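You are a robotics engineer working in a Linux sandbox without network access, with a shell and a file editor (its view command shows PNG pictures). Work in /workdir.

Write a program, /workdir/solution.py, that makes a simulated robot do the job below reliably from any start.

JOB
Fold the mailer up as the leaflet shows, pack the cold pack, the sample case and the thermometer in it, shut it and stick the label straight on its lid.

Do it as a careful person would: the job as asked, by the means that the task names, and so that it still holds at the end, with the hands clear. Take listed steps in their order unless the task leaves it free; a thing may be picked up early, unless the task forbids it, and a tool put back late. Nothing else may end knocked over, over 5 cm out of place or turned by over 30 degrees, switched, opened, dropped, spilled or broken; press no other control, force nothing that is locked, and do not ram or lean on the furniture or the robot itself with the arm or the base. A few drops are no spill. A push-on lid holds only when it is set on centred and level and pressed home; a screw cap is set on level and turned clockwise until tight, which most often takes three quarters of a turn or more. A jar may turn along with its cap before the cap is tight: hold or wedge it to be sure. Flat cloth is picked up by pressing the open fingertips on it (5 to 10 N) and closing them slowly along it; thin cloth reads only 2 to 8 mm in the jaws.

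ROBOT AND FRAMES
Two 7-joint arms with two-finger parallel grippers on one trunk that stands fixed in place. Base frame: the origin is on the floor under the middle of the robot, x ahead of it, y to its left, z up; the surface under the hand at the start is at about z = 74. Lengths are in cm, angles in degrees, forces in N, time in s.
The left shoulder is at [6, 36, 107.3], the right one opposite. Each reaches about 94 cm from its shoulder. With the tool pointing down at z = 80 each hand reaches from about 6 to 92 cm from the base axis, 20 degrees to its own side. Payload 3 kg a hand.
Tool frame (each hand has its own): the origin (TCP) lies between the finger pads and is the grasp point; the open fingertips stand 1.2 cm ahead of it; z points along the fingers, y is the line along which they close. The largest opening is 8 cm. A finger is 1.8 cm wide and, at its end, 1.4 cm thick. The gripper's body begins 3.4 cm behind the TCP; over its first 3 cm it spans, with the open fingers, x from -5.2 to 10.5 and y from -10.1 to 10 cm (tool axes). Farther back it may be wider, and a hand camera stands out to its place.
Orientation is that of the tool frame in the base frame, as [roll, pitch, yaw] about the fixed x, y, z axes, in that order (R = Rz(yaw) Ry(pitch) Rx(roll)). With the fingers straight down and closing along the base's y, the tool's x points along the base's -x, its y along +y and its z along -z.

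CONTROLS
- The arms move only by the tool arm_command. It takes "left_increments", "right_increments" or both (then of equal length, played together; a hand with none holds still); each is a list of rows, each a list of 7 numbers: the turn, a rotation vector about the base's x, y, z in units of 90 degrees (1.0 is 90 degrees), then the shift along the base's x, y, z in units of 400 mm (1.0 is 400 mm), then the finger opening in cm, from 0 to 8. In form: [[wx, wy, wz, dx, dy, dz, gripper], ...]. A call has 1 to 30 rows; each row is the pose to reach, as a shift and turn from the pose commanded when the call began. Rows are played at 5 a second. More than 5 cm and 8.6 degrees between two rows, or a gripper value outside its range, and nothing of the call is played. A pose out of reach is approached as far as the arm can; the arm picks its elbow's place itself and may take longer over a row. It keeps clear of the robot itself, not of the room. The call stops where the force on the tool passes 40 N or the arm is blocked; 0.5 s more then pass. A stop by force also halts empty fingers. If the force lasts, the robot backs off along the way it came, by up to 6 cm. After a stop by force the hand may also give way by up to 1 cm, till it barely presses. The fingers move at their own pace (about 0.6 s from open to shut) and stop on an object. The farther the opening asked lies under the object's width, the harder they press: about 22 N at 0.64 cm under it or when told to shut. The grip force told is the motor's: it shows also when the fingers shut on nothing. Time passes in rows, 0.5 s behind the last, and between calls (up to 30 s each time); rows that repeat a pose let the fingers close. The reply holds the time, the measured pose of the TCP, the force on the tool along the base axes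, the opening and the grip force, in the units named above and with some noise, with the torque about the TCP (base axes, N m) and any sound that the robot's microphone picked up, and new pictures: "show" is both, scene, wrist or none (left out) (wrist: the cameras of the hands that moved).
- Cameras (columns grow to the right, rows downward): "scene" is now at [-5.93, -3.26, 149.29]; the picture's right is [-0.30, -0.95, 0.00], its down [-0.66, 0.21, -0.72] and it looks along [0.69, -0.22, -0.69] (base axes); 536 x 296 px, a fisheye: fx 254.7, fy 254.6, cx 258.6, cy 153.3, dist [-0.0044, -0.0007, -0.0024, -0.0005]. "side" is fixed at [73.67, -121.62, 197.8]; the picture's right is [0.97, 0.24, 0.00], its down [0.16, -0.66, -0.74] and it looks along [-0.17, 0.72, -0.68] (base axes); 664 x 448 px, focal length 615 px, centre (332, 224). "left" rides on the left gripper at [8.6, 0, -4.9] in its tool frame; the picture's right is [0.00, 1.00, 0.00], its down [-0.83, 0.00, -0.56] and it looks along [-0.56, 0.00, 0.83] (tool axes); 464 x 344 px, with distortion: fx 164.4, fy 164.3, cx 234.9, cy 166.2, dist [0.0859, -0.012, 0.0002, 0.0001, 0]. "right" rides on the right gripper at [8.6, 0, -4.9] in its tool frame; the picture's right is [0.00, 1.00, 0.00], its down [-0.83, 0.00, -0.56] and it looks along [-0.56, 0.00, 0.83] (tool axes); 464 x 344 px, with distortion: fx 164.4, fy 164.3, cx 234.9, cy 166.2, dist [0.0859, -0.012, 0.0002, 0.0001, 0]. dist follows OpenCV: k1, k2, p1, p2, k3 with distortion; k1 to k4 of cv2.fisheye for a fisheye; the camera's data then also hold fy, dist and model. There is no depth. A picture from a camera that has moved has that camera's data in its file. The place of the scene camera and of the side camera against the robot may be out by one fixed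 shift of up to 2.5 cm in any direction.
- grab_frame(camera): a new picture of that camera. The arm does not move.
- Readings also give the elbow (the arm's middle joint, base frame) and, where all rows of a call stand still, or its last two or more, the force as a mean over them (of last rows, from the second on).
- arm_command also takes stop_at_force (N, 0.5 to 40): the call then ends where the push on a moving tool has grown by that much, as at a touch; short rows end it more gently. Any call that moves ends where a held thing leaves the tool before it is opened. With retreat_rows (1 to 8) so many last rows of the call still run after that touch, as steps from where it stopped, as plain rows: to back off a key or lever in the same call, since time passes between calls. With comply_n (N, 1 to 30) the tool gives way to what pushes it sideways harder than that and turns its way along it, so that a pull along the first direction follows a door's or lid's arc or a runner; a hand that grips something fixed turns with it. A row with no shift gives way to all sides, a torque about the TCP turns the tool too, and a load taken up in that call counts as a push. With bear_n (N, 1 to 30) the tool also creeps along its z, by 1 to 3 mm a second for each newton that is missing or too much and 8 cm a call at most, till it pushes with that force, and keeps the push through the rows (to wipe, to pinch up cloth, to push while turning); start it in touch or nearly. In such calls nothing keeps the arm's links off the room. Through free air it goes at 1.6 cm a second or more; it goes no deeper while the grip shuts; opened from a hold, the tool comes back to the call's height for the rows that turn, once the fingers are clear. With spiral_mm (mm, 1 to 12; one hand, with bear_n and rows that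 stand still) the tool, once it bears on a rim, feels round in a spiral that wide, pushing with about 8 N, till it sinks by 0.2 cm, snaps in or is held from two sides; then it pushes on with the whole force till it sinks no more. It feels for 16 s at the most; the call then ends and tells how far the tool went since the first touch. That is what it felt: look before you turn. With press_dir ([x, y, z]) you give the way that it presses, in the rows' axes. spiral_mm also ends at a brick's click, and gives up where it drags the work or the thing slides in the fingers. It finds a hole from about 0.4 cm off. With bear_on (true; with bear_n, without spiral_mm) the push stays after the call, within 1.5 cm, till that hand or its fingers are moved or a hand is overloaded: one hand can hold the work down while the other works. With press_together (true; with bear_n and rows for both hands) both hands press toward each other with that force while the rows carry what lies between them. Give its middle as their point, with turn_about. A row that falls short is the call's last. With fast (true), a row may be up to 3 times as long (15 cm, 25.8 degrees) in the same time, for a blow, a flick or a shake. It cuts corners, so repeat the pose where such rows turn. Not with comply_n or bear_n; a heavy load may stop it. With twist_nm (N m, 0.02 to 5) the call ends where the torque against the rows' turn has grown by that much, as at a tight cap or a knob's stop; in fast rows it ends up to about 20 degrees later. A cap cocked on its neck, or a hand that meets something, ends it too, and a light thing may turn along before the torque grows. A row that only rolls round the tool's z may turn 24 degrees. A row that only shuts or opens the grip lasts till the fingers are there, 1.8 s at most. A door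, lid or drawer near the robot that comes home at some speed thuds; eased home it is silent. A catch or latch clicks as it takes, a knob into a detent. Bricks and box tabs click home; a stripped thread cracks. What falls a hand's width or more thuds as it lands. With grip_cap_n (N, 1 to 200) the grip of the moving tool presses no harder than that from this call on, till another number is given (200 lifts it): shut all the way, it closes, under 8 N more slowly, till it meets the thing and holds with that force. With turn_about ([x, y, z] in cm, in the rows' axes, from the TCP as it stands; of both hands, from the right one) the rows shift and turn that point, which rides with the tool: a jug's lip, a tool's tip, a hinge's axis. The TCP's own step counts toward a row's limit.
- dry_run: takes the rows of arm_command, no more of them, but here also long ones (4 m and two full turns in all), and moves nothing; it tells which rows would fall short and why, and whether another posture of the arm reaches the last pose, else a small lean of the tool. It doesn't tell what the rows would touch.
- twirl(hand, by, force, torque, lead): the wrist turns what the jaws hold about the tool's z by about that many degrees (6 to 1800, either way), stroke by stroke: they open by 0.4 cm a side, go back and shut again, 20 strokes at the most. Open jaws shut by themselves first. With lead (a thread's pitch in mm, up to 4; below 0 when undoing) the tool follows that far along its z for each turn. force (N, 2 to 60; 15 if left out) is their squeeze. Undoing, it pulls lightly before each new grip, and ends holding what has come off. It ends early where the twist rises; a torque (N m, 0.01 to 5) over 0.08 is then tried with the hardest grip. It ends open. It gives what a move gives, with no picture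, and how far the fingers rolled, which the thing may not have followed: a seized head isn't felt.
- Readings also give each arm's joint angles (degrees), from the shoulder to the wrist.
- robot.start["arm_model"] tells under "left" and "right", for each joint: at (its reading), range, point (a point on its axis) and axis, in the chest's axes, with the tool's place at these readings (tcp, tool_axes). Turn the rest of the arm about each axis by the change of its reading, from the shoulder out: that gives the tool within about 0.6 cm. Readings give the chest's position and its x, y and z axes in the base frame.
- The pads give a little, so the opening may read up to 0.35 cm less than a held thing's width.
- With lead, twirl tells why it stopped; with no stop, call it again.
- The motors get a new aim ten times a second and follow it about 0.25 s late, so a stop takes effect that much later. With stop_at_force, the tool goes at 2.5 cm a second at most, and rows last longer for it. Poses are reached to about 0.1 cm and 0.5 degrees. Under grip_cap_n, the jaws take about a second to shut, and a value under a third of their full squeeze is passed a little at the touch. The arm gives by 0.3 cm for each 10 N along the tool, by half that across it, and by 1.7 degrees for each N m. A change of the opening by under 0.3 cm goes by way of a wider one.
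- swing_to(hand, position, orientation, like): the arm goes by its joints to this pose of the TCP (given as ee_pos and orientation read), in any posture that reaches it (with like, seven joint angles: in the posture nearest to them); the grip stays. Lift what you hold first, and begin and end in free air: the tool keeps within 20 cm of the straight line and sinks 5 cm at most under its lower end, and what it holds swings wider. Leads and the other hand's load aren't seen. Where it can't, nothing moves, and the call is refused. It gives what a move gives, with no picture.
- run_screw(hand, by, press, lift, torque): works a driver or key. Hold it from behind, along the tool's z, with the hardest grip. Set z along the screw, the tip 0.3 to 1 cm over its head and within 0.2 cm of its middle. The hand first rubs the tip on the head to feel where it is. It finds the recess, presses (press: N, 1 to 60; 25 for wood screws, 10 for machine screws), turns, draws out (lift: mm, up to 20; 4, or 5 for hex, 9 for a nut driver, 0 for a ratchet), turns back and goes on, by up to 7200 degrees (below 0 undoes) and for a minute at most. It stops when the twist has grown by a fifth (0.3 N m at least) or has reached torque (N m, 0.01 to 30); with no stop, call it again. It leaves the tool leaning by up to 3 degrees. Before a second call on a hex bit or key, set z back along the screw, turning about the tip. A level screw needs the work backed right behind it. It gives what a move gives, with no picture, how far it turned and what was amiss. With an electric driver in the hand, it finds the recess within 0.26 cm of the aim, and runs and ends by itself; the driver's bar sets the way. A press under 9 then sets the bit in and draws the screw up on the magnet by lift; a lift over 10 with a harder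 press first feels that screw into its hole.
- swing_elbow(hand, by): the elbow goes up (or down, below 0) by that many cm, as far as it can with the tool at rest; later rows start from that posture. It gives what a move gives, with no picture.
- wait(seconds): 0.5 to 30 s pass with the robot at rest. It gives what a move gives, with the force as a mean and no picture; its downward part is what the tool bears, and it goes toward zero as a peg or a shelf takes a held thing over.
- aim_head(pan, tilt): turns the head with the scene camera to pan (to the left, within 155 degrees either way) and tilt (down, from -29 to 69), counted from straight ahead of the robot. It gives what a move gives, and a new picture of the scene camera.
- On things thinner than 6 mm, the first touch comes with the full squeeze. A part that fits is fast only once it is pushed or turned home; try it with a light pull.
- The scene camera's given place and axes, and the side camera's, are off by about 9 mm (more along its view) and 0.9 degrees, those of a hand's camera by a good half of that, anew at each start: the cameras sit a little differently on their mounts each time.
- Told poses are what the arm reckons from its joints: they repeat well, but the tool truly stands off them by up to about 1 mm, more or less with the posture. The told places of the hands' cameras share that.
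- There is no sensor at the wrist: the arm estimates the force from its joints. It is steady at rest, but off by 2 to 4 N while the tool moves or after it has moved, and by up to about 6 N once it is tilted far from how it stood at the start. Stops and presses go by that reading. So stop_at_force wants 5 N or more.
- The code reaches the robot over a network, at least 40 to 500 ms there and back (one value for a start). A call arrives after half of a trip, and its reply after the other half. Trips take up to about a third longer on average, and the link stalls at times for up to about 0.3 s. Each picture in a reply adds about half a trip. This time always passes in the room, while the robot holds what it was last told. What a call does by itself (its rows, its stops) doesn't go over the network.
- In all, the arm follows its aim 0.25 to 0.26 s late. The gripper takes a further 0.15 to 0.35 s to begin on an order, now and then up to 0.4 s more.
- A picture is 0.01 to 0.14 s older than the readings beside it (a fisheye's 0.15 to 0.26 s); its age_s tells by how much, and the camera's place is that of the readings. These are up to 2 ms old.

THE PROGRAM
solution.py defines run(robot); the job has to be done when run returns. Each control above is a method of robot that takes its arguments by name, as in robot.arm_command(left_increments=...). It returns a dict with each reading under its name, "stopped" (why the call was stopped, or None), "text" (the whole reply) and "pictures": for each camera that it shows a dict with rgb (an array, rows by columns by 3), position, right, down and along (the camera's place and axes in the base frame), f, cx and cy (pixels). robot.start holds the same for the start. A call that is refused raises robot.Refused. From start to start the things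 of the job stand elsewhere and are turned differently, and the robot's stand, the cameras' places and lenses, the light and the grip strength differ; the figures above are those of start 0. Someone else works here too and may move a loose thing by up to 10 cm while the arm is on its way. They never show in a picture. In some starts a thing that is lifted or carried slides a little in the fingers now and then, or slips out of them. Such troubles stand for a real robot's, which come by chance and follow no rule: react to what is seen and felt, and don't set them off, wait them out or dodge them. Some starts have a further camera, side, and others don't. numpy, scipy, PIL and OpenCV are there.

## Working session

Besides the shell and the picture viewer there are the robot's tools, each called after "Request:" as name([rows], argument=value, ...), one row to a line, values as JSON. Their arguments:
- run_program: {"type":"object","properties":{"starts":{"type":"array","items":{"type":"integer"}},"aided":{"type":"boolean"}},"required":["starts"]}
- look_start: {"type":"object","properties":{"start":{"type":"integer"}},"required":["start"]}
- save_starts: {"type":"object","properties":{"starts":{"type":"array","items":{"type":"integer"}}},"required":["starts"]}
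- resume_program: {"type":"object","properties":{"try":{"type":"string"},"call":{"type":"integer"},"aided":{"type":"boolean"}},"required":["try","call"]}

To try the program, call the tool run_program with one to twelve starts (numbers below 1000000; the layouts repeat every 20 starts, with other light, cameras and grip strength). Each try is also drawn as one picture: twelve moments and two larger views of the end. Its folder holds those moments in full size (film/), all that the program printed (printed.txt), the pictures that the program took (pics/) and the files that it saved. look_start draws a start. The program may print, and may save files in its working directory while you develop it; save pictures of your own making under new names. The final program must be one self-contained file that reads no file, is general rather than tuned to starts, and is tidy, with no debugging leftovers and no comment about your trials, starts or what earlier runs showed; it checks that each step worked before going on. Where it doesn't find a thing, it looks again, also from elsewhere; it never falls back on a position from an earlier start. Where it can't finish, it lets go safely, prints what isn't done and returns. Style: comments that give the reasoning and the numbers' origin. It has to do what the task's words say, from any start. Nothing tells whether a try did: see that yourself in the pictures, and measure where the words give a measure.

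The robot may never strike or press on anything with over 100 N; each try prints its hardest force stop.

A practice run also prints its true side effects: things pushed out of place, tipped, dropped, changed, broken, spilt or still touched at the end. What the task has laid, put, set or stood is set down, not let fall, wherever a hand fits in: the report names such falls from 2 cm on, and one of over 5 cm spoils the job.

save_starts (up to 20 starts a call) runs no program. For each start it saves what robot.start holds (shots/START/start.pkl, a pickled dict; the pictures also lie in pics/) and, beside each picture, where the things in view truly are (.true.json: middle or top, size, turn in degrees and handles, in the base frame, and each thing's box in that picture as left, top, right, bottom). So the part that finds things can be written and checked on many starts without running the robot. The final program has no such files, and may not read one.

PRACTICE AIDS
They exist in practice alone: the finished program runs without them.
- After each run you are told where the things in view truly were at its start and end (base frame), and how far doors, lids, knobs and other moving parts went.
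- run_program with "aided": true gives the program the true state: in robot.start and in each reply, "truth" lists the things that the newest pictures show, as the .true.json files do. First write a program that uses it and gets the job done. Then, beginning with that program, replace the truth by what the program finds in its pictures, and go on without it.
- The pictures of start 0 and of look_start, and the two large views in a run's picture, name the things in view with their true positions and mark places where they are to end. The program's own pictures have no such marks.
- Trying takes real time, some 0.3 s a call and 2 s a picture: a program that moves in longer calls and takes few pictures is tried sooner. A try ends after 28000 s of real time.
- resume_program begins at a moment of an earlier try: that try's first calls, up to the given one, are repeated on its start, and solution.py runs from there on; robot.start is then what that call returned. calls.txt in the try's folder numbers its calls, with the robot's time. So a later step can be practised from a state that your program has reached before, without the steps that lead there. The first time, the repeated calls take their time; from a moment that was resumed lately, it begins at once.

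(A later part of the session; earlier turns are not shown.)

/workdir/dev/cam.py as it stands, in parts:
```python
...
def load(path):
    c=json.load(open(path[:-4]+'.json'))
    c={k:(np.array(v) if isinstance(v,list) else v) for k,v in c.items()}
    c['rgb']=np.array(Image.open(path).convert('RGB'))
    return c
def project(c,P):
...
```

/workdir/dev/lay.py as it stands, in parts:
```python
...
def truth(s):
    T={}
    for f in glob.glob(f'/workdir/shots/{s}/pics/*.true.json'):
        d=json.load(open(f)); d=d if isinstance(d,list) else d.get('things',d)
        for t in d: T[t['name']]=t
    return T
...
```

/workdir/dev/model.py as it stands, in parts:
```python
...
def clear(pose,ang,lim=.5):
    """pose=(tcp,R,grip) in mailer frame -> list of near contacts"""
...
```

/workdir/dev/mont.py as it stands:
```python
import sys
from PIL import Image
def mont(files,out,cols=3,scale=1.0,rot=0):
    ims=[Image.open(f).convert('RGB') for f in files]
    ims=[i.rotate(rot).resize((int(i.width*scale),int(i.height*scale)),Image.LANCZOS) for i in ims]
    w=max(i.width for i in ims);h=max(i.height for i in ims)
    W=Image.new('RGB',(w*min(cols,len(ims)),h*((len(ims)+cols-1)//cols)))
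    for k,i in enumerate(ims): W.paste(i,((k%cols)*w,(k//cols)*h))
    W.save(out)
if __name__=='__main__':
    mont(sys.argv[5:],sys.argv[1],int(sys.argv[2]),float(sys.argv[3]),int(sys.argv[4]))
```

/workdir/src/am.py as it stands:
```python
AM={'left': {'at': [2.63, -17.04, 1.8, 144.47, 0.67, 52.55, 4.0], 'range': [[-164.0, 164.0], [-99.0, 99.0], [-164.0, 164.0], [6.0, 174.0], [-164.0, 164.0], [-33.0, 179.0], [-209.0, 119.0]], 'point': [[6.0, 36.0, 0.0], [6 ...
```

```bash
mkdir -p /workdir/src; cd /workdir/src; cat > p0_geo.py <<'EOF'
"""Fold a roll-end mailer, pack it, shut it and label it, with two arms and their hand cameras.

Lengths are in cm, angles in degrees, forces in N. Most poses are written in the mailer's own
frame: u to its right, v to its back (the lid's side), z up from the table, with the origin under
the middle of its floor. Azimuths in that frame: 0 right, 90 back, 180 left, -90 front.
"""
import itertools
from collections import namedtuple

import cv2
import numpy as np
from scipy.optimize import least_squares
from scipy.spatial.transform import Rotation

# ------------------------------------------------------------------------------------ geometry

HANDS = ('left', 'right')
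OTHER = {'left': 'right', 'right': 'left'}
SIGN = {'left': -1, 'right': 1}   # the sign of u on that hand's side
TABLE_Z = 74.0                    # from the task's text
TIP = 1.2                         # the fingertips stand this far ahead of the TCP
FINGER = 1.4                      # a fingertip's thickness
HALF_WIDTH = 0.875                # half of its width
X, Y, Z = np.eye(3)

Pose = namedtuple('Pose', 'tip R grip')   # the point between the fingertips, tool axes, opening


class Failed(Exception):
    """A step did not work. It may be tried again after a fresh look."""


def sind(a):
    return np.sin(np.radians(a))


def cosd(a):
    return np.cos(np.radians(a))


def unit(a):
    return np.array([cosd(a), sind(a)])


def wrap(a, period=360):
    return (a + period / 2) % period - period / 2


def rot(axis, angle):
    x, y, z = axis
    k = np.array([[0, -z, y], [z, 0, -x], [-y, x, 0]])
    return np.eye(3) + sind(angle) * k + (1 - cosd(angle)) * k @ k


def turn_between(a, b):
    """The rotation vector (degrees) that takes axes a to axes b."""
    return Rotation.from_matrix(b @ a.T).as_rotvec(degrees=True)


def axes(camera, toward=0.0, lean=0.0):
    """Tool axes: fingers down, camera at one azimuth, the hand leaning toward another."""
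    return rot([-sind(toward), cosd(toward), 0], lean) @ rot(Z, camera) @ np.diag([1., -1, -1])


def mirrored(hand, camera, toward=0.0, lean=0.0):
    """axes() as written for the right hand, mirrored for the left one."""
    if hand == 'left':
        camera, toward = 180 - camera, 180 - toward
    return axes(camera, toward, lean)


def low_corner(R):
    """How far the lowest corner of the shut fingertips lies under their middle."""
    return HALF_WIDTH * abs(R[2, 0]) + FINGER * abs(R[2, 1])


class Frame:
    """A thing's own frame, given in the robot's base frame."""

    def __init__(self, x, y, yaw, z=TABLE_Z):
        self.origin = np.array([x, y, z], float)
        self.yaw = float(yaw)
        self.R = rot(Z, yaw)

    def place(self):
        return np.array([*self.origin[:2], self.yaw])

    def point(self, p):
        return self.origin + np.asarray(p, float) @ self.R.T

    def local(self, p):
        return (np.asarray(p, float) - self.origin) @ self.R

    def pose(self, tip, R, grip=0.0):
        return Pose(self.point(tip), self.R @ R, grip)

    def hinged(self, v, angle, z=0.0):
        """This frame turned about the line along u through (v, z); above 0 its back goes up."""
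        frame = Frame(0, 0, self.yaw)
        frame.R = self.R @ rot(X, angle)
        frame.origin = self.point([0, v, z]) - frame.R @ [0, v, z]
        return frame


BASE = Frame(0, 0, 0)

EOF
cat > p3_rig.py <<'EOF'

# ---------------------------------------------------------------------------------------- arms

class Rig:
    """Moves the hands to absolute poses; the robot itself only takes steps from its last aim."""

    def __init__(self, robot):
        self.robot = robot
        self.reading = robot.start
        self.model = robot.start['arm_model']
        self.mount = {hand: np.zeros(6) for hand in HANDS}
        self.aim = {hand: self.pose(hand) for hand in HANDS}

    def pose(self, hand):
        R = Rotation.from_euler('xyz', self.reading[hand + '_orientation'], degrees=True).as_matrix()
        return Pose(self.reading[hand + '_ee_pos'] + TIP * R[:, 2], R, self.opening(hand))

    def opening(self, hand):
        return self.reading[hand + '_opening']

    def force(self, hand):
        return np.array(self.reading[hand + '_contact_force'])

    def joints(self, hand):
        return np.array(self.reading[hand + '_joint angles'])

    def forward(self, hand, joints):
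        """The fingertips' place, the tool axes and a point on each joint, by the arm's model."""
        model = self.model[hand]
        R, shift, points = np.eye(3), np.array(self.reading['chest position']), []
        for point, axis, angle in zip(np.array(model['point']), model['axis'], joints - model['at']):
            points.append(R @ point + shift)
            R = R @ rot(axis, angle)
            shift = points[-1] - R @ point
        R, tcp = R @ np.transpose(model['tool_axes']), R @ model['tcp'] + shift
        return tcp + TIP * R[:, 2], R, np.array(points)

    def solve(self, hand, pose, seed):
        """Joint angles for a pose, near the seed with the elbow up, and how far they miss it."""
        low, high = np.transpose(self.model[hand]['range'])
        seed = np.clip(seed, low + 1, high - 1)

        def miss(joints):
            tip, R, _ = self.forward(hand, joints)
            return np.r_[tip - pose.tip, 0.2 * turn_between(R, pose.R),
                         0.0003 * (joints - seed), 0.003 * joints[2]]
        found = least_squares(miss, seed, bounds=(low, high), max_nfev=60)
        return found.x, np.linalg.norm(found.fun[:6])

    def sync(self, hand):
        self.aim[hand] = self.pose(hand)._replace(grip=self.aim[hand].grip)

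    def rows(self, ways, step, turn):
        """Cuts the hands' ways into rows of at most `step` cm and `turn` degrees, kept in time."""
        count = max(map(len, ways.values()))
        ways = {h: [self.aim[h]] + way + way[-1:] * (count - len(way)) for h, way in ways.items()}
        rows = []
        for i in range(count):
            legs = {h: (way[i], way[i + 1], turn_between(way[i].R, way[i + 1].R))
                    for h, way in ways.items()}
            parts = int(np.ceil(max(max(np.linalg.norm(b.tip - a.tip) / step,
                                        np.linalg.norm(w) / turn, 1) for a, b, w in legs.values())))
            for k in np.arange(1, parts + 1) / parts:
                rows.append({h: Pose(a.tip + k * (b.tip - a.tip),
                                     Rotation.from_rotvec(k * w, degrees=True).as_matrix() @ a.R, b.grip)
                             for h, (a, b, w) in legs.items()})
        return rows

    def play(self, rows, **options):
        """One call of the robot. Returns why it stopped, if it did."""
        for hand in rows[0]:
            start = self.aim[hand]
            options[hand + '_increments'] = [
                [*turn_between(start.R, p.R) / 90,
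                 *(p.tip - start.tip - TIP * (p.R - start.R)[:, 2]) / 40, float(np.clip(p.grip, 0, 8))]
                for p in (row[hand] for row in rows)]
        self.reading = self.robot.arm_command(**options)
        self.aim.update(rows[-1])
        if self.reading['stopped']:
            for hand in HANDS:   # a stop makes both arms aim where they stand
                self.sync(hand)
        return self.reading['stopped']

    def together(self, ways, step=4.0, turn=8.0, rest=0, carrying=False):
        """Moves hands through lists of poses, then lets them rest for some rows."""
        rows = self.rows(ways, step, turn)
        rows += rows[-1:] * rest
        restarts = 0
        while rows:
            call = rows[:30]
            stopped = self.play(call)
            if stopped and 'left the tool' in stopped and not carrying and restarts < 6:
                # Card that turns between the fingers reads as a lost load: go on from there.
                restarts += 1
                rows = rows[int(np.argmin([self.distance(row) for row in call])):]
                continue
            if stopped:
                raise Failed('the arm stopped: ' + stopped)
            if 'out of reach' in self.reading['text']:
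                short = self.distance(call[-1])
                for hand in ways:
                    if f'{hand} hand out of reach' in self.reading['text']:
                        self.sync(hand)
                if short > 1:
                    raise Failed('a pose is out of reach')
            rows = rows[30:]

    def distance(self, row):
        """How far the hands are from a row; 5 degrees count as 1 cm."""
        return max(np.linalg.norm(p.tip - self.pose(h).tip)
                   + np.linalg.norm(turn_between(p.R, self.pose(h).R)) / 5 for h, p in row.items())

    def move(self, hand, *poses, **pace):
        self.together({hand: list(poses)}, **pace)

    def shift(self, hand, by, **pace):
        self.move(hand, self.aim[hand]._replace(tip=self.aim[hand].tip + by), **pace)

    def rise(self, hand, height):
        self.shift(hand, Z * max(0, TABLE_Z + height - self.aim[hand].tip[2]))

    def draw_back(self, hand, by):
        self.shift(hand, -by * self.aim[hand].R[:, 2])

    def grip(self, hand, opening):
        self.move(hand, self.aim[hand]._replace(grip=opening), rest=3)
        return self.opening(hand)

    def touch(self, hand, depth):
        """Lowers the hand till it feels 5 N; returns the fingertips' height, or None."""
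        down = self.aim[hand]._replace(tip=self.aim[hand].tip - depth * Z)
        rows = self.rows({hand: [down]}, 0.08, 8)   # a stop comes 0.25 s late: 1 mm at this pace
        for i in range(0, len(rows), 30):
            if self.play(rows[i:i + 30], stop_at_force=5):
                return self.pose(hand).tip[2] - TABLE_Z
        return None

    def trim(self, hand, pose):
        """Moves to a pose and takes out the millimetre by which the arm may miss it."""
        self.move(hand, pose, step=0.15)
        for _ in range(2):
            error = pose.tip - self.pose(hand).tip
            if abs(error[2]) > 0.025 or np.linalg.norm(error) > 0.07:
                self.shift(hand, error, step=0.15)

    def swing(self, hand, pose, joints):
        self.reading = self.robot.swing_to(
            hand=hand, position=(pose.tip - TIP * pose.R[:, 2]).tolist(), like=joints.tolist(),
            orientation=Rotation.from_matrix(pose.R).as_euler('xyz', degrees=True).tolist())
        self.aim[hand] = pose._replace(grip=self.aim[hand].grip)
        if self.reading['stopped']:
            self.sync(hand)
            raise Failed('the arm stopped: ' + self.reading['stopped'])

    def home(self, hand):
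        """Parks a hand on its own side, above the raised lid's height, with its elbow up."""
        pose = BASE.pose([45, -31 * SIGN[hand], 27], axes(180), self.aim[hand].grip)
        self.move(hand, self.aim[hand]._replace(tip=pose.tip))
        self.swing(hand, pose, self.solve(hand, pose, [7, -15, 0, 150, 0, 45, 7])[0])

    def look(self, hand):
        self.reading = {**self.reading, **self.robot.grab_frame(camera=hand)}
        return View(self.reading['pictures'][hand], hand, self)

    def look_at(self, hand, target, azimuth, pitch, distance):
        """Takes a picture of a point. The camera looks straight down at a pitch of 34 degrees."""
        R = axes(azimuth, azimuth + 180, pitch)
        camera = target - distance * R @ CAMERA_ALONG
        self.move(hand, Pose(camera - R @ (CAMERA_AT - TIP * Z), R, self.aim[hand].grip), rest=1)
        return self.look(hand)

EOF
cat > dbg.py <<'EOF'

# ---- development only ----
import pickle, traceback, builtins
def log(*a):
    with open('log.txt','a') as f: f.write(' '.join(map(str,a))+'\n')
def print(*a): log('PRINT',*a)
def fm(a,n=1): return ','.join(f'{x:.{n}f}' for x in np.ravel(a))
TRUTH={}; NEW={}; COUNT=[0,0]
def short(n): return ''.join(w[0] for w in n.split()[1:]).upper()
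class Spy:
    def __init__(s,r):
        s.r=r; s.start=dict(r.start); s.Refused=r.Refused; s.note(r.start)
        s.start.setdefault('arm_model',AM)
    def note(s,r):
        if r.get('truth'):
            NEW.clear(); NEW.update({t['name']:t for t in r['truth']}); TRUTH.update(NEW)
    def __getattr__(s,n):
        def f(**k):
            COUNT[1]+=1
            r=getattr(s.r,n)(**k); s.note(r)
            if n!='grab_frame':
                extra=[l for l in r['text'].split('\n') if not l.startswith(('clock','left_','right_','chest','head pan','left joints allow','right joints allow','stops so far')) and 'as was asked' not in l]
                if extra: log('   TEXT',n,str(extra)[:230])
            return r
        return f
_look=Rig.look
def look(s,hand):
    NEW.clear(); v=_look(s,hand); COUNT[0]+=1
    r=dict(s.reading); r['truth']=list(NEW.values()); r['mount']=s.mount; r['hand']=hand
    pickle.dump(r,open(f'k{COUNT[0]:03d}.pkl','wb'))
    return v
Rig.look=look
def say(g,tag,F=None,hands=HANDS):
    F=F or BASE
    log(f'  ({tag})',' '.join(f"{h[0]}:{fm(F.local(g.pose(h).tip),2)} f{fm(g.force(h)@F.R,0)} o{g.opening(h)} q{fm(g.joints(h)[[2,4,5,6]],0)}" for h in hands))
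EOF
cat > x1.py <<'EOF'
CAMERA_AT=np.array([8.6,0,-4.9]); CAMERA_ALONG=np.array([-.56,0,.83])
def View(*a): return None
def run(robot):
    g=Rig(Spy(robot))
    def M(): t=TRUTH['mailer']; return Frame(*t['centre'][:2],t['yaw'])
    for h in HANDS: g.home(h)
    C=M().point([0,6,0])
    for h in ('right','left'):
        s=SIGN[h]
        g.look_at(h,BASE.point([48,-10*s,0]),180,30,48)
        for az,p,d in ((180-40*s,10,34),(180+90*s,15,36),(180+160*s,5,34)):
            g.look_at(h,C,az,p,d)
        g.home(h)
        if h=='right':
            t=TRUTH['label']; g.look_at(h,np.array(t['centre']),180,30,24); g.home(h)
    h='left'
    g.look_at(h,BASE.point([46,32,0]),180,30,42)
    for n in ('cold pack','sample case','thermometer'):
        t=TRUTH[n]; w,l,hh=t['size']; W=Frame(*t['centre'][:2],0); az=(t['yaw']+90-100)%180+100
        if t['centre'][1]>42: continue
        A=axes(az)
        try:
            g.move(h,W.pose([0,0,9],A,8),rest=1); g.look(h); t=TRUTH[n]
            if np.linalg.norm(W.origin[:2]-t['centre'][:2])>.5: log('moved',n); continue
            g.move(h,W.pose([0,0,4],A,w+2),W.pose([0,0,hh-1.1],A,w+2),step=2); o=g.grip(h,0); gf=g.reading['left_grip_force']
            g.move(h,W.pose([0,0,4],A),W.pose([0,-3,4],A),W.pose([0,0,4],A),W.pose([0,0,hh-1],A),step=.3,carrying=True)
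            log(n,o,gf,g.opening(h))
        except Failed as e: log(n,'FAIL',e); say(g,'',W,[h])
        g.grip(h,w+1); g.rise(h,12)
    g.home(h); h='right'; F=M(); A=axes(180,-90,15)
    g.move(h,Pose(C+[0,0,14],A,0)); g.look(h); F=M(); C=F.point([0,6,0])
    g.move(h,Pose(C+[0,0,1.2],A,0)); z=g.touch(h,1.5); g.shift(h,-.1*Z); say(g,'press',F,[h])
    try: g.shift(h,np.array([-4,0,0]),step=.3)
    except Failed as e: log(e)
    say(g,'slid',F,[h]); g.rise(h,14); g.look(h); log('slide',fm(M().place()-F.place()),z)
EOF
cat > /workdir/dev/b.sh <<'EOF'
#!/bin/bash
cd /workdir/src; cat "$@" > ../solution.py
EOF
chmod +x /workdir/dev/b.sh; cp ../dev/am.py am.py; ../dev/b.sh p0_geo.py p3_rig.py am.py dbg.py x1.py
```

```text
(no output)
```

Request:
run_program(starts=[20,23], aided=true)

```text
start 20: the program ran to its end; ended at 102 s after 56 calls; force stops 0; side effects: none; picture: runs/044_start20/film.png
truly, at the start (base frame, cm): mailer middle [49.9, 4.4, 74.1], turned 162.0 degrees; cold pack middle [59.8, 40.0, 74.9], turned -135.0 degrees; mailer inside top [49.7, 4.0, 74.3], turned 162.0 degrees; sample case middle [45.7, 44.7, 75.0], turned -59.0 degrees; thermometer middle [53.7, 23.0, 74.8], turned 170.0 degrees; label middle [50.3, -37.3, 81.5], turned -69.0 degrees; mailer back wall middle [46.9, -4.7, 74.1], turned to -0.0 degrees (shut 90.0, open 0.0); mailer left back ear middle [59.2, -8.5, 74.1], turned to 0.0 degrees (shut 90.0, open 0.0); mailer left outer wall middle [62.7, 0.3, 74.1], turned to 0.0 degrees (shut 90.0, open 0.0); mailer lid middle [44.1, -13.6, 74.1], turned to 0.0 degrees (shut 90.0, open 0.0); mailer left lid wing middle [55.0, -17.3, 74.1], turned to 0.0 degrees (shut 90.0, open 0.0); mailer left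 wall top middle [66.0, -0.8, 74.1], turned to 0.0 degrees (shut 90.0, open 0.0); mailer left inner wall middle [69.3, -1.8, 74.1], turned to 0.0 degrees (shut 90.0, open 0.0); mailer front wall middle [52.8, 13.5, 74.1], turned to 0.0 degrees (shut 90.0, open 0.0); mailer right back ear middle [34.7, -0.6, 74.1], turned to 0.0 degrees (shut 90.0, open 0.0); mailer left front ear middle [65.0, 9.5, 74.1], turned to -0.0 degrees (shut 90.0, open 0.0)
truly, at the end (base frame, cm): mailer middle [47.6, 4.5, 74.1], turned 162.0 degrees; cold pack middle [59.8, 40.0, 74.9], turned -135.0 degrees; mailer inside top [47.5, 4.2, 74.3], turned 162.0 degrees; sample case middle [45.7, 44.7, 75.0], turned -59.0 degrees; thermometer middle [53.7, 23.1, 74.8], turned 170.0 degrees; label middle [50.3, -37.3, 81.5], turned -69.0 degrees; mailer back wall middle [44.7, -4.6, 74.1], turned to -0.0 degrees (shut 90.0, open 0.0); mailer right back ear middle [32.5, -0.5, 74.2], turned to 0.0 degrees (shut 90.0, open 0.0); mailer lid middle [41.8, -13.5, 74.2], turned to 0.0 degrees (shut 90.0, open 0.0); mailer right outer wall middle [34.8, 8.7, 74.2], turned to 0.0 degrees (shut 90.0, open 0.0); mailer left back ear middle [57.0, -8.4, 74.2], turned to 0.0 degrees (shut 90.0, open 0.0); mailer right lid wing middle [30.8, -10.0, 74.2], turned to 0.0 degrees (shut 90.0, open 0.0); mailer front wall middle [50.6, 13.6, 74.2], turned to -0.0 degrees (shut 90.0, open 0.0); mailer left outer wall middle [60.5, 0.4, 74.2], turned to 0.0 degrees (shut 90.0, open 0.0); mailer right wall top middle [31.5, 9.8, 74.2], turned to -0.0 degrees (shut 90.0, open 0.0); mailer left lid wing middle [52.7, -17.2, 74.2], turned to 0.0 degrees (shut 90.0, open 0.0)
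truly, parts that move: mailer back wall turns from 90 (shut) to 0 (open) degrees: -0 at the start, -0 to -0 on the way, -0 at the end; mailer left back ear turns from 90 (shut) to 0 (open) degrees: 0 at the start, 0 to 0 on the way, 0 at the end; mailer left outer wall turns from 90 (shut) to 0 (open) degrees: 0 at the start, 0 to 0 on the way, 0 at the end; mailer lid turns from 90 (shut) to 0 (open) degrees: 0 at the start, 0 to 0 on the way, 0 at the end; mailer left lid wing turns from 90 (shut) to 0 (open) degrees: 0 at the start, 0 to 0 on the way, 0 at the end; mailer left wall top turns from 90 (shut) to 0 (open) degrees: 0 at the start, 0 to 0 on the way, -0 at the end; mailer left inner wall turns from 90 (shut) to 0 (open) degrees: 0 at the start, 0 to 0 on the way, 0 at the end; mailer front wall turns from 90 (shut) to 0 (open) degrees: 0 at the start, 0 to 0 on the way, -0 at the end

start 23: the program ran to its end; ended at 115 s after 64 calls; force stops 0; side effects: none; picture: runs/044_start23/film.png
truly, at the start (base frame, cm): mailer middle [53.0, -7.0, 74.1], turned 91.0 degrees; cold pack middle [58.0, 27.2, 74.9], turned -149.0 degrees; mailer inside top [52.6, -7.0, 74.3], turned 91.0 degrees; sample case middle [40.2, 41.2, 75.0], turned -103.0 degrees; thermometer middle [38.9, 20.8, 74.8], turned -99.0 degrees; label middle [35.3, -35.4, 81.5], turned -125.0 degrees; mailer left front ear middle [62.6, -19.7, 74.1], turned to -0.0 degrees (shut 90.0, open 0.0); mailer left outer wall middle [53.2, -20.5, 74.1], turned to 0.0 degrees (shut 90.0, open 0.0); mailer left wall top middle [53.2, -24.0, 74.1], turned to 0.0 degrees (shut 90.0, open 0.0); mailer front wall middle [62.5, -6.8, 74.1], turned to 0.0 degrees (shut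 90.0, open 0.0); mailer left inner wall middle [53.3, -27.4, 74.1], turned to 0.0 degrees (shut 90.0, open 0.0); mailer left back ear middle [43.7, -20.0, 74.1], turned to 0.0 degrees (shut 90.0, open 0.0); mailer leaflet middle [77.0, 4.7, 87.3], turned -88.0 degrees; mailer back wall middle [43.4, -7.1, 74.1], turned to -0.0 degrees (shut 90.0, open 0.0); mailer right front ear middle [62.2, 6.0, 74.1], turned to -0.0 degrees (shut 90.0, open 0.0); mailer right outer wall middle [52.7, 6.5, 74.1], turned to 0.0 degrees (shut 90.0, open 0.0)
truly, at the end (base frame, cm): mailer middle [51.2, -7.0, 74.1], turned 90.0 degrees; cold pack middle [58.0, 27.1, 74.9], turned -149.0 degrees; mailer inside top [50.8, -7.0, 74.3], turned 90.0 degrees; sample case middle [40.1, 41.2, 75.0], turned -103.0 degrees; thermometer middle [38.9, 20.8, 74.8], turned -99.0 degrees; label middle [35.3, -35.4, 81.5], turned -125.0 degrees; mailer back wall middle [41.7, -7.1, 74.1], turned to 0.0 degrees (shut 90.0, open 0.0); mailer lid middle [32.3, -7.1, 74.2], turned to 0.0 degrees (shut 90.0, open 0.0); mailer left back ear middle [41.9, -19.9, 74.2], turned to 0.0 degrees (shut 90.0, open 0.0); mailer right back ear middle [41.7, 5.8, 74.2], turned to 0.0 degrees (shut 90.0, open 0.0); mailer left lid wing middle [32.2, -18.7, 74.2], turned to 0.0 degrees (shut 90.0, open 0.0); mailer left outer wall middle [51.3, -20.5, 74.2], turned to 0.0 degrees (shut 90.0, open 0.0); mailer right lid wing middle [32.1, 4.4, 74.2], turned to 0.0 degrees (shut 90.0, open 0.0); mailer right outer wall middle [51.2, 6.5, 74.2], turned to 0.0 degrees (shut 90.0, open 0.0); mailer front wall middle [60.8, -6.9, 74.2], turned to -0.0 degrees (shut 90.0, open 0.0); mailer left wall top middle [51.3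, -24.0, 74.2], turned to -0.0 degrees (shut 90.0, open 0.0)
truly, parts that move: mailer left front ear turns from 90 (shut) to 0 (open) degrees: -0 at the start, -0 to -0 on the way, -0 at the end; mailer left outer wall turns from 90 (shut) to 0 (open) degrees: 0 at the start, 0 to 0 on the way, 0 at the end; mailer left wall top turns from 90 (shut) to 0 (open) degrees: 0 at the start, 0 to 0 on the way, -0 at the end; mailer front wall turns from 90 (shut) to 0 (open) degrees: 0 at the start, 0 to 0 on the way, -0 at the end; mailer left inner wall turns from 90 (shut) to 0 (open) degrees: 0 at the start, 0 to 0 on the way, 0 at the end; mailer left back ear turns from 90 (shut) to 0 (open) degrees: 0 at the start, 0 to 0 on the way, 0 at the end; mailer back wall turns from 90 (shut) to 0 (open) degrees: -0 at the start, -0 to -0 on the way, 0 at the end; mailer right front ear turns from 90 (shut) to 0 (open) degrees: -0 at the start, -0 to -0 on the way, -0 at the end
```

```bash
cd /workdir; for d in $(ls -d runs/* | tail -2); do echo $d; cut -c1-200 $d/log.txt; tail -3 $d/printed.txt; ls $d | tr '\n' ' '; done
```

```text
runs/044_start20
cold pack 4.96 25.4 4.96
thermometer 3.14 25.1 3.14
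  (press) r:-0.02,5.98,0.65 f-1,-1,4 o0.0 q16,21,8,15
  (slid) r:3.80,7.22,0.64 f-1,-1,4 o0.0 q19,23,4,16
slide -2.3,0.1,0.0 0.6603487048143961
calls.txt film film.png k001.pkl k002.pkl k003.pkl k004.pkl k005.pkl k006.pkl k007.pkl k008.pkl k009.pkl k010.pkl k011.pkl k012.pkl k013.pkl k014.pkl log.txt pics printed.txt solution.py runs/044_start23
cold pack 4.94 39.5 4.94
sample case 5.12 39.1 5.12
thermometer 3.11 38.6 3.11
  (press) r:-0.02,5.99,0.69 f-1,4,4 o0.0 q17,35,7,-1
  (slid) r:0.05,9.98,0.67 f-2,1,5 o0.0 q22,38,3,-2
slide -1.8,0.0,-1.0 0.7003557698069329
calls.txt film film.png k001.pkl k002.pkl k003.pkl k004.pkl k005.pkl k006.pkl k007.pkl k008.pkl k009.pkl k010.pkl k011.pkl k012.pkl k013.pkl k014.pkl k015.pkl log.txt pics printed.txt solution.py 
```

```bash
cd /workdir
python3 dev/mont.py pics/m.png 4 0.85 0 $(ls runs/044_start23/pics/*.png | grep -v 000_ | head -12)
```

```text
(no output)
```

View /workdir/pics/m.png

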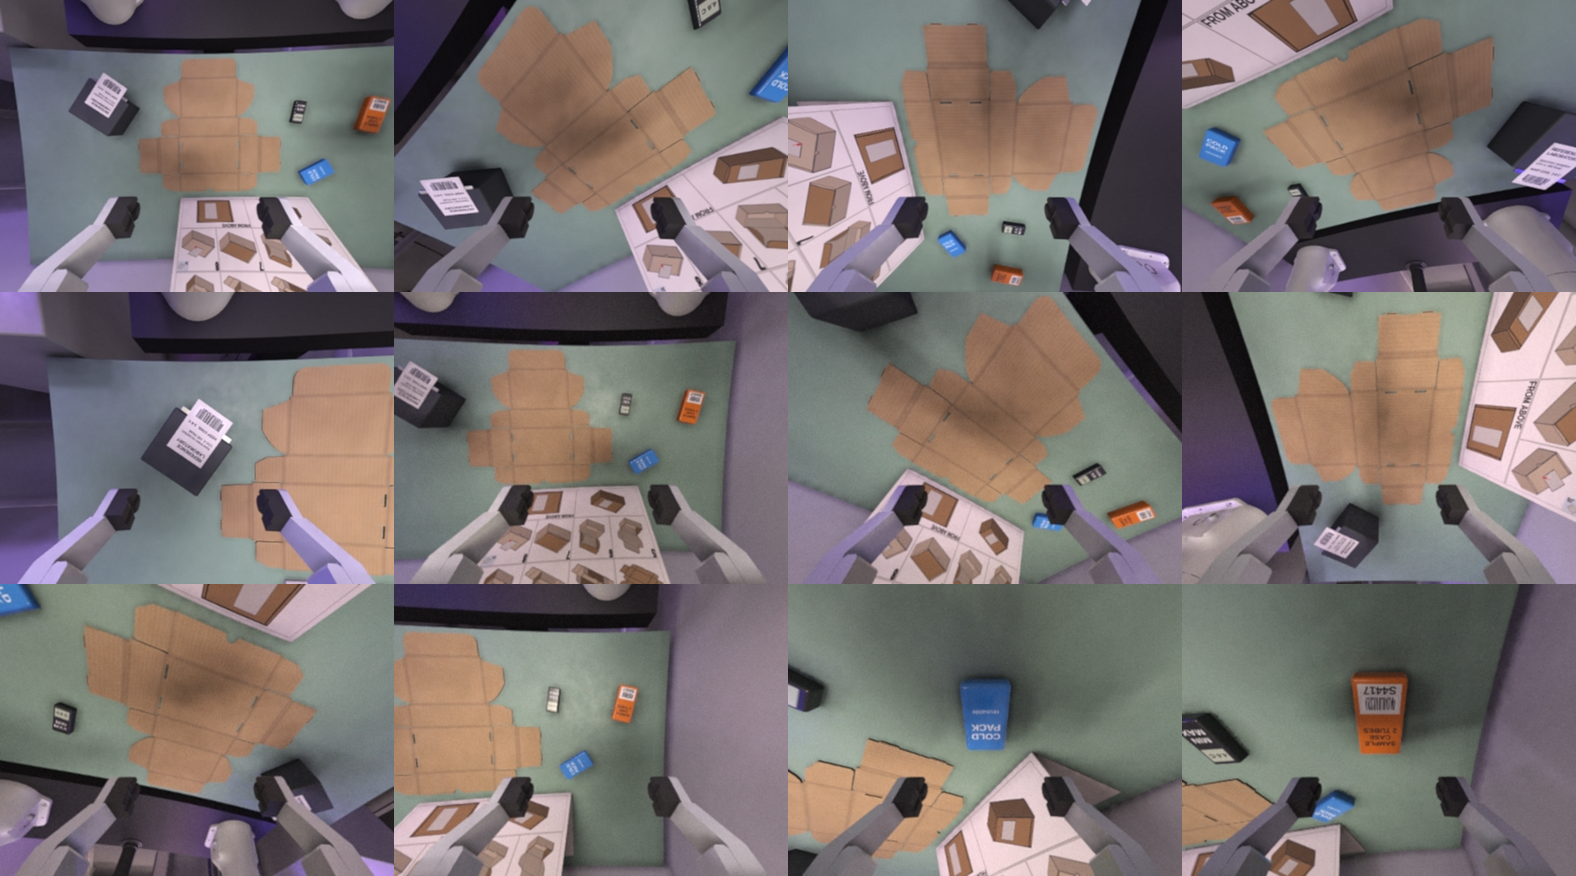

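```bash
cd /workdir/dev; cat > t7.py <<'EOF'
import numpy as np, pickle, cv2, glob, cam, model as M
from lay import truth
def fr(t):
    a=np.radians(t['yaw']); R=np.array([[np.cos(a),-np.sin(a),0],[np.sin(a),np.cos(a),0],[0,0,1]]); return lambda p:np.array(t['centre'])+np.asarray(p)@R.T
def grid(a,b,c,d,z): return np.array([(x,y,z) for x in np.linspace(a,b,12) for y in np.linspace(c,d,12)])
ims=[]
for s in range(20):
    d=pickle.load(open(f'/workdir/shots/{s}/start.pkl','rb')); T=truth(s)
    for h in('left','right'):
        c={k:(np.array(v) if isinstance(v,list) else v) for k,v in d['pictures'][h].items()}
        L=np.log(cv2.GaussianBlur(c['rgb'].astype('f4'),(0,0),1)+6)
        if h=='right' and s%2 or h=='left' and s%2==0: ims.append(cv2.resize(c['rgb'][:,:,::-1],None,fx=.65,fy=.65,interpolation=cv2.INTER_AREA))
        else: continue
        o=f'{s}{h[0]}'
        for n,P in (('card',fr(T['mailer'])(grid(-7,7,-9,27,.15))),('tab',np.array([(x,y,74) for x in range(42,66,2) for y in range(-50,48,2)])),('cold',fr(T['cold pack'])(grid(-1.7,1.7,-3.5,3.5,.9))),('case',fr(T['sample case'])(grid(-1.7,1.7,0,4,1)))):
            u,v=cam.project(c,P); ok=(u>0)&(u<463)&(v>0)&(v<220)
            if ok.sum()<15: continue
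            x=L[v[ok].astype(int),u[ok].astype(int)]; a,b=x[:,0]-x[:,1],x[:,1]-x[:,2]
            if n=='tab': k=(a<np.median(a)+.12)&(a>-.5); a,b,x=a[k],b[k],x[k]
            q=lambda a:'%d/%d'%tuple(100*np.percentile(a,[10,90] if n in('card','tab') else [40,60]))
            o+=f' {n} {q(a)} {q(b)} G{np.exp(np.median(x[:,1])):.0f}|'
        print(o)
cv2.imwrite('/workdir/pics/m.png',np.vstack([np.hstack(ims[i:i+5]) for i in range(0,20,5)]))
EOF
python3 t7.py
```

```text
0l card 24/26 15/18 G111| tab -10/-7 -1/2 G119| cold -49/-40 -49/-45 G95| case 64/65 49/55 G55|
1r card 23/24 19/22 G100| tab -12/3 -13/10 G120|
2l card 27/28 24/28 G146| tab -5/28 10/27 G144| cold -40/-31 -36/-31 G136| case 69/70 96/99 G109|
3r card 23/25 18/21 G111| tab -10/25 -3/20 G108|
4l tab -9/-6 2/4 G156| cold -47/-37 -44/-39 G145|
5r card 23/25 23/26 G116| tab -10/-8 0/11 G131|
6l card 29/31 18/21 G112| tab -4/31 4/21 G116| cold -39/-30 -40/-35 G128| case 72/73 77/81 G66|
7r card 21/23 16/19 G101| tab -14/-10 -4/5 G129| cold -61/-44 -46/-40 G126|
8l card 27/28 21/24 G160| tab -4/-2 7/9 G171| cold -5/-2 -17/-10 G225| case 67/68 80/85 G108|
9r card 28/29 21/24 G152| tab -2/30 -7/23 G135| cold -39/-30 -34/-29 G151|
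10l card 28/30 24/26 G129| tab -6/-1 4/10 G105| cold -41/-30 -42/-38 G83|
11r card 31/33 20/24 G120| tab -2/0 0/7 G114|
12l card 25/27 18/20 G137| tab -6/26 3/20 G148| cold -42/-32 -43/-39 G138| case 66/68 55/62 G84|
13r card 20/22 19/22 G138| tab -13/-4 -9/7 G135| cold -46/-32 -40/-32 G114| case 62/63 77/88 G114|
14l card 16/18 15/18 G132| tab -16/18 0/17 G124| cold -53/-41 -46/-42 G113| case 59/59 83/86 G102|
15r card 26/28 24/27 G141| tab -6/10 -9/12 G121| cold -50/-49 -42/-41 G92| case 68/69 90/96 G107|
16l card 27/29 19/22 G102| tab -8/-5 3/9 G117| cold -43/-39 -44/-42 G87| case 39/42 18/21 G103|
17r card 25/27 21/26 G147| tab -5/27 -6/24 G135| cold -50/-37 -38/-33 G143|
18l card 25/26 15/18 G128| tab -9/26 2/18 G128| cold -44/-34 -49/-45 G85| case 66/67 80/82 G96|
19r card 25/28 23/25 G113| tab -6/27 -4/24 G102|
```

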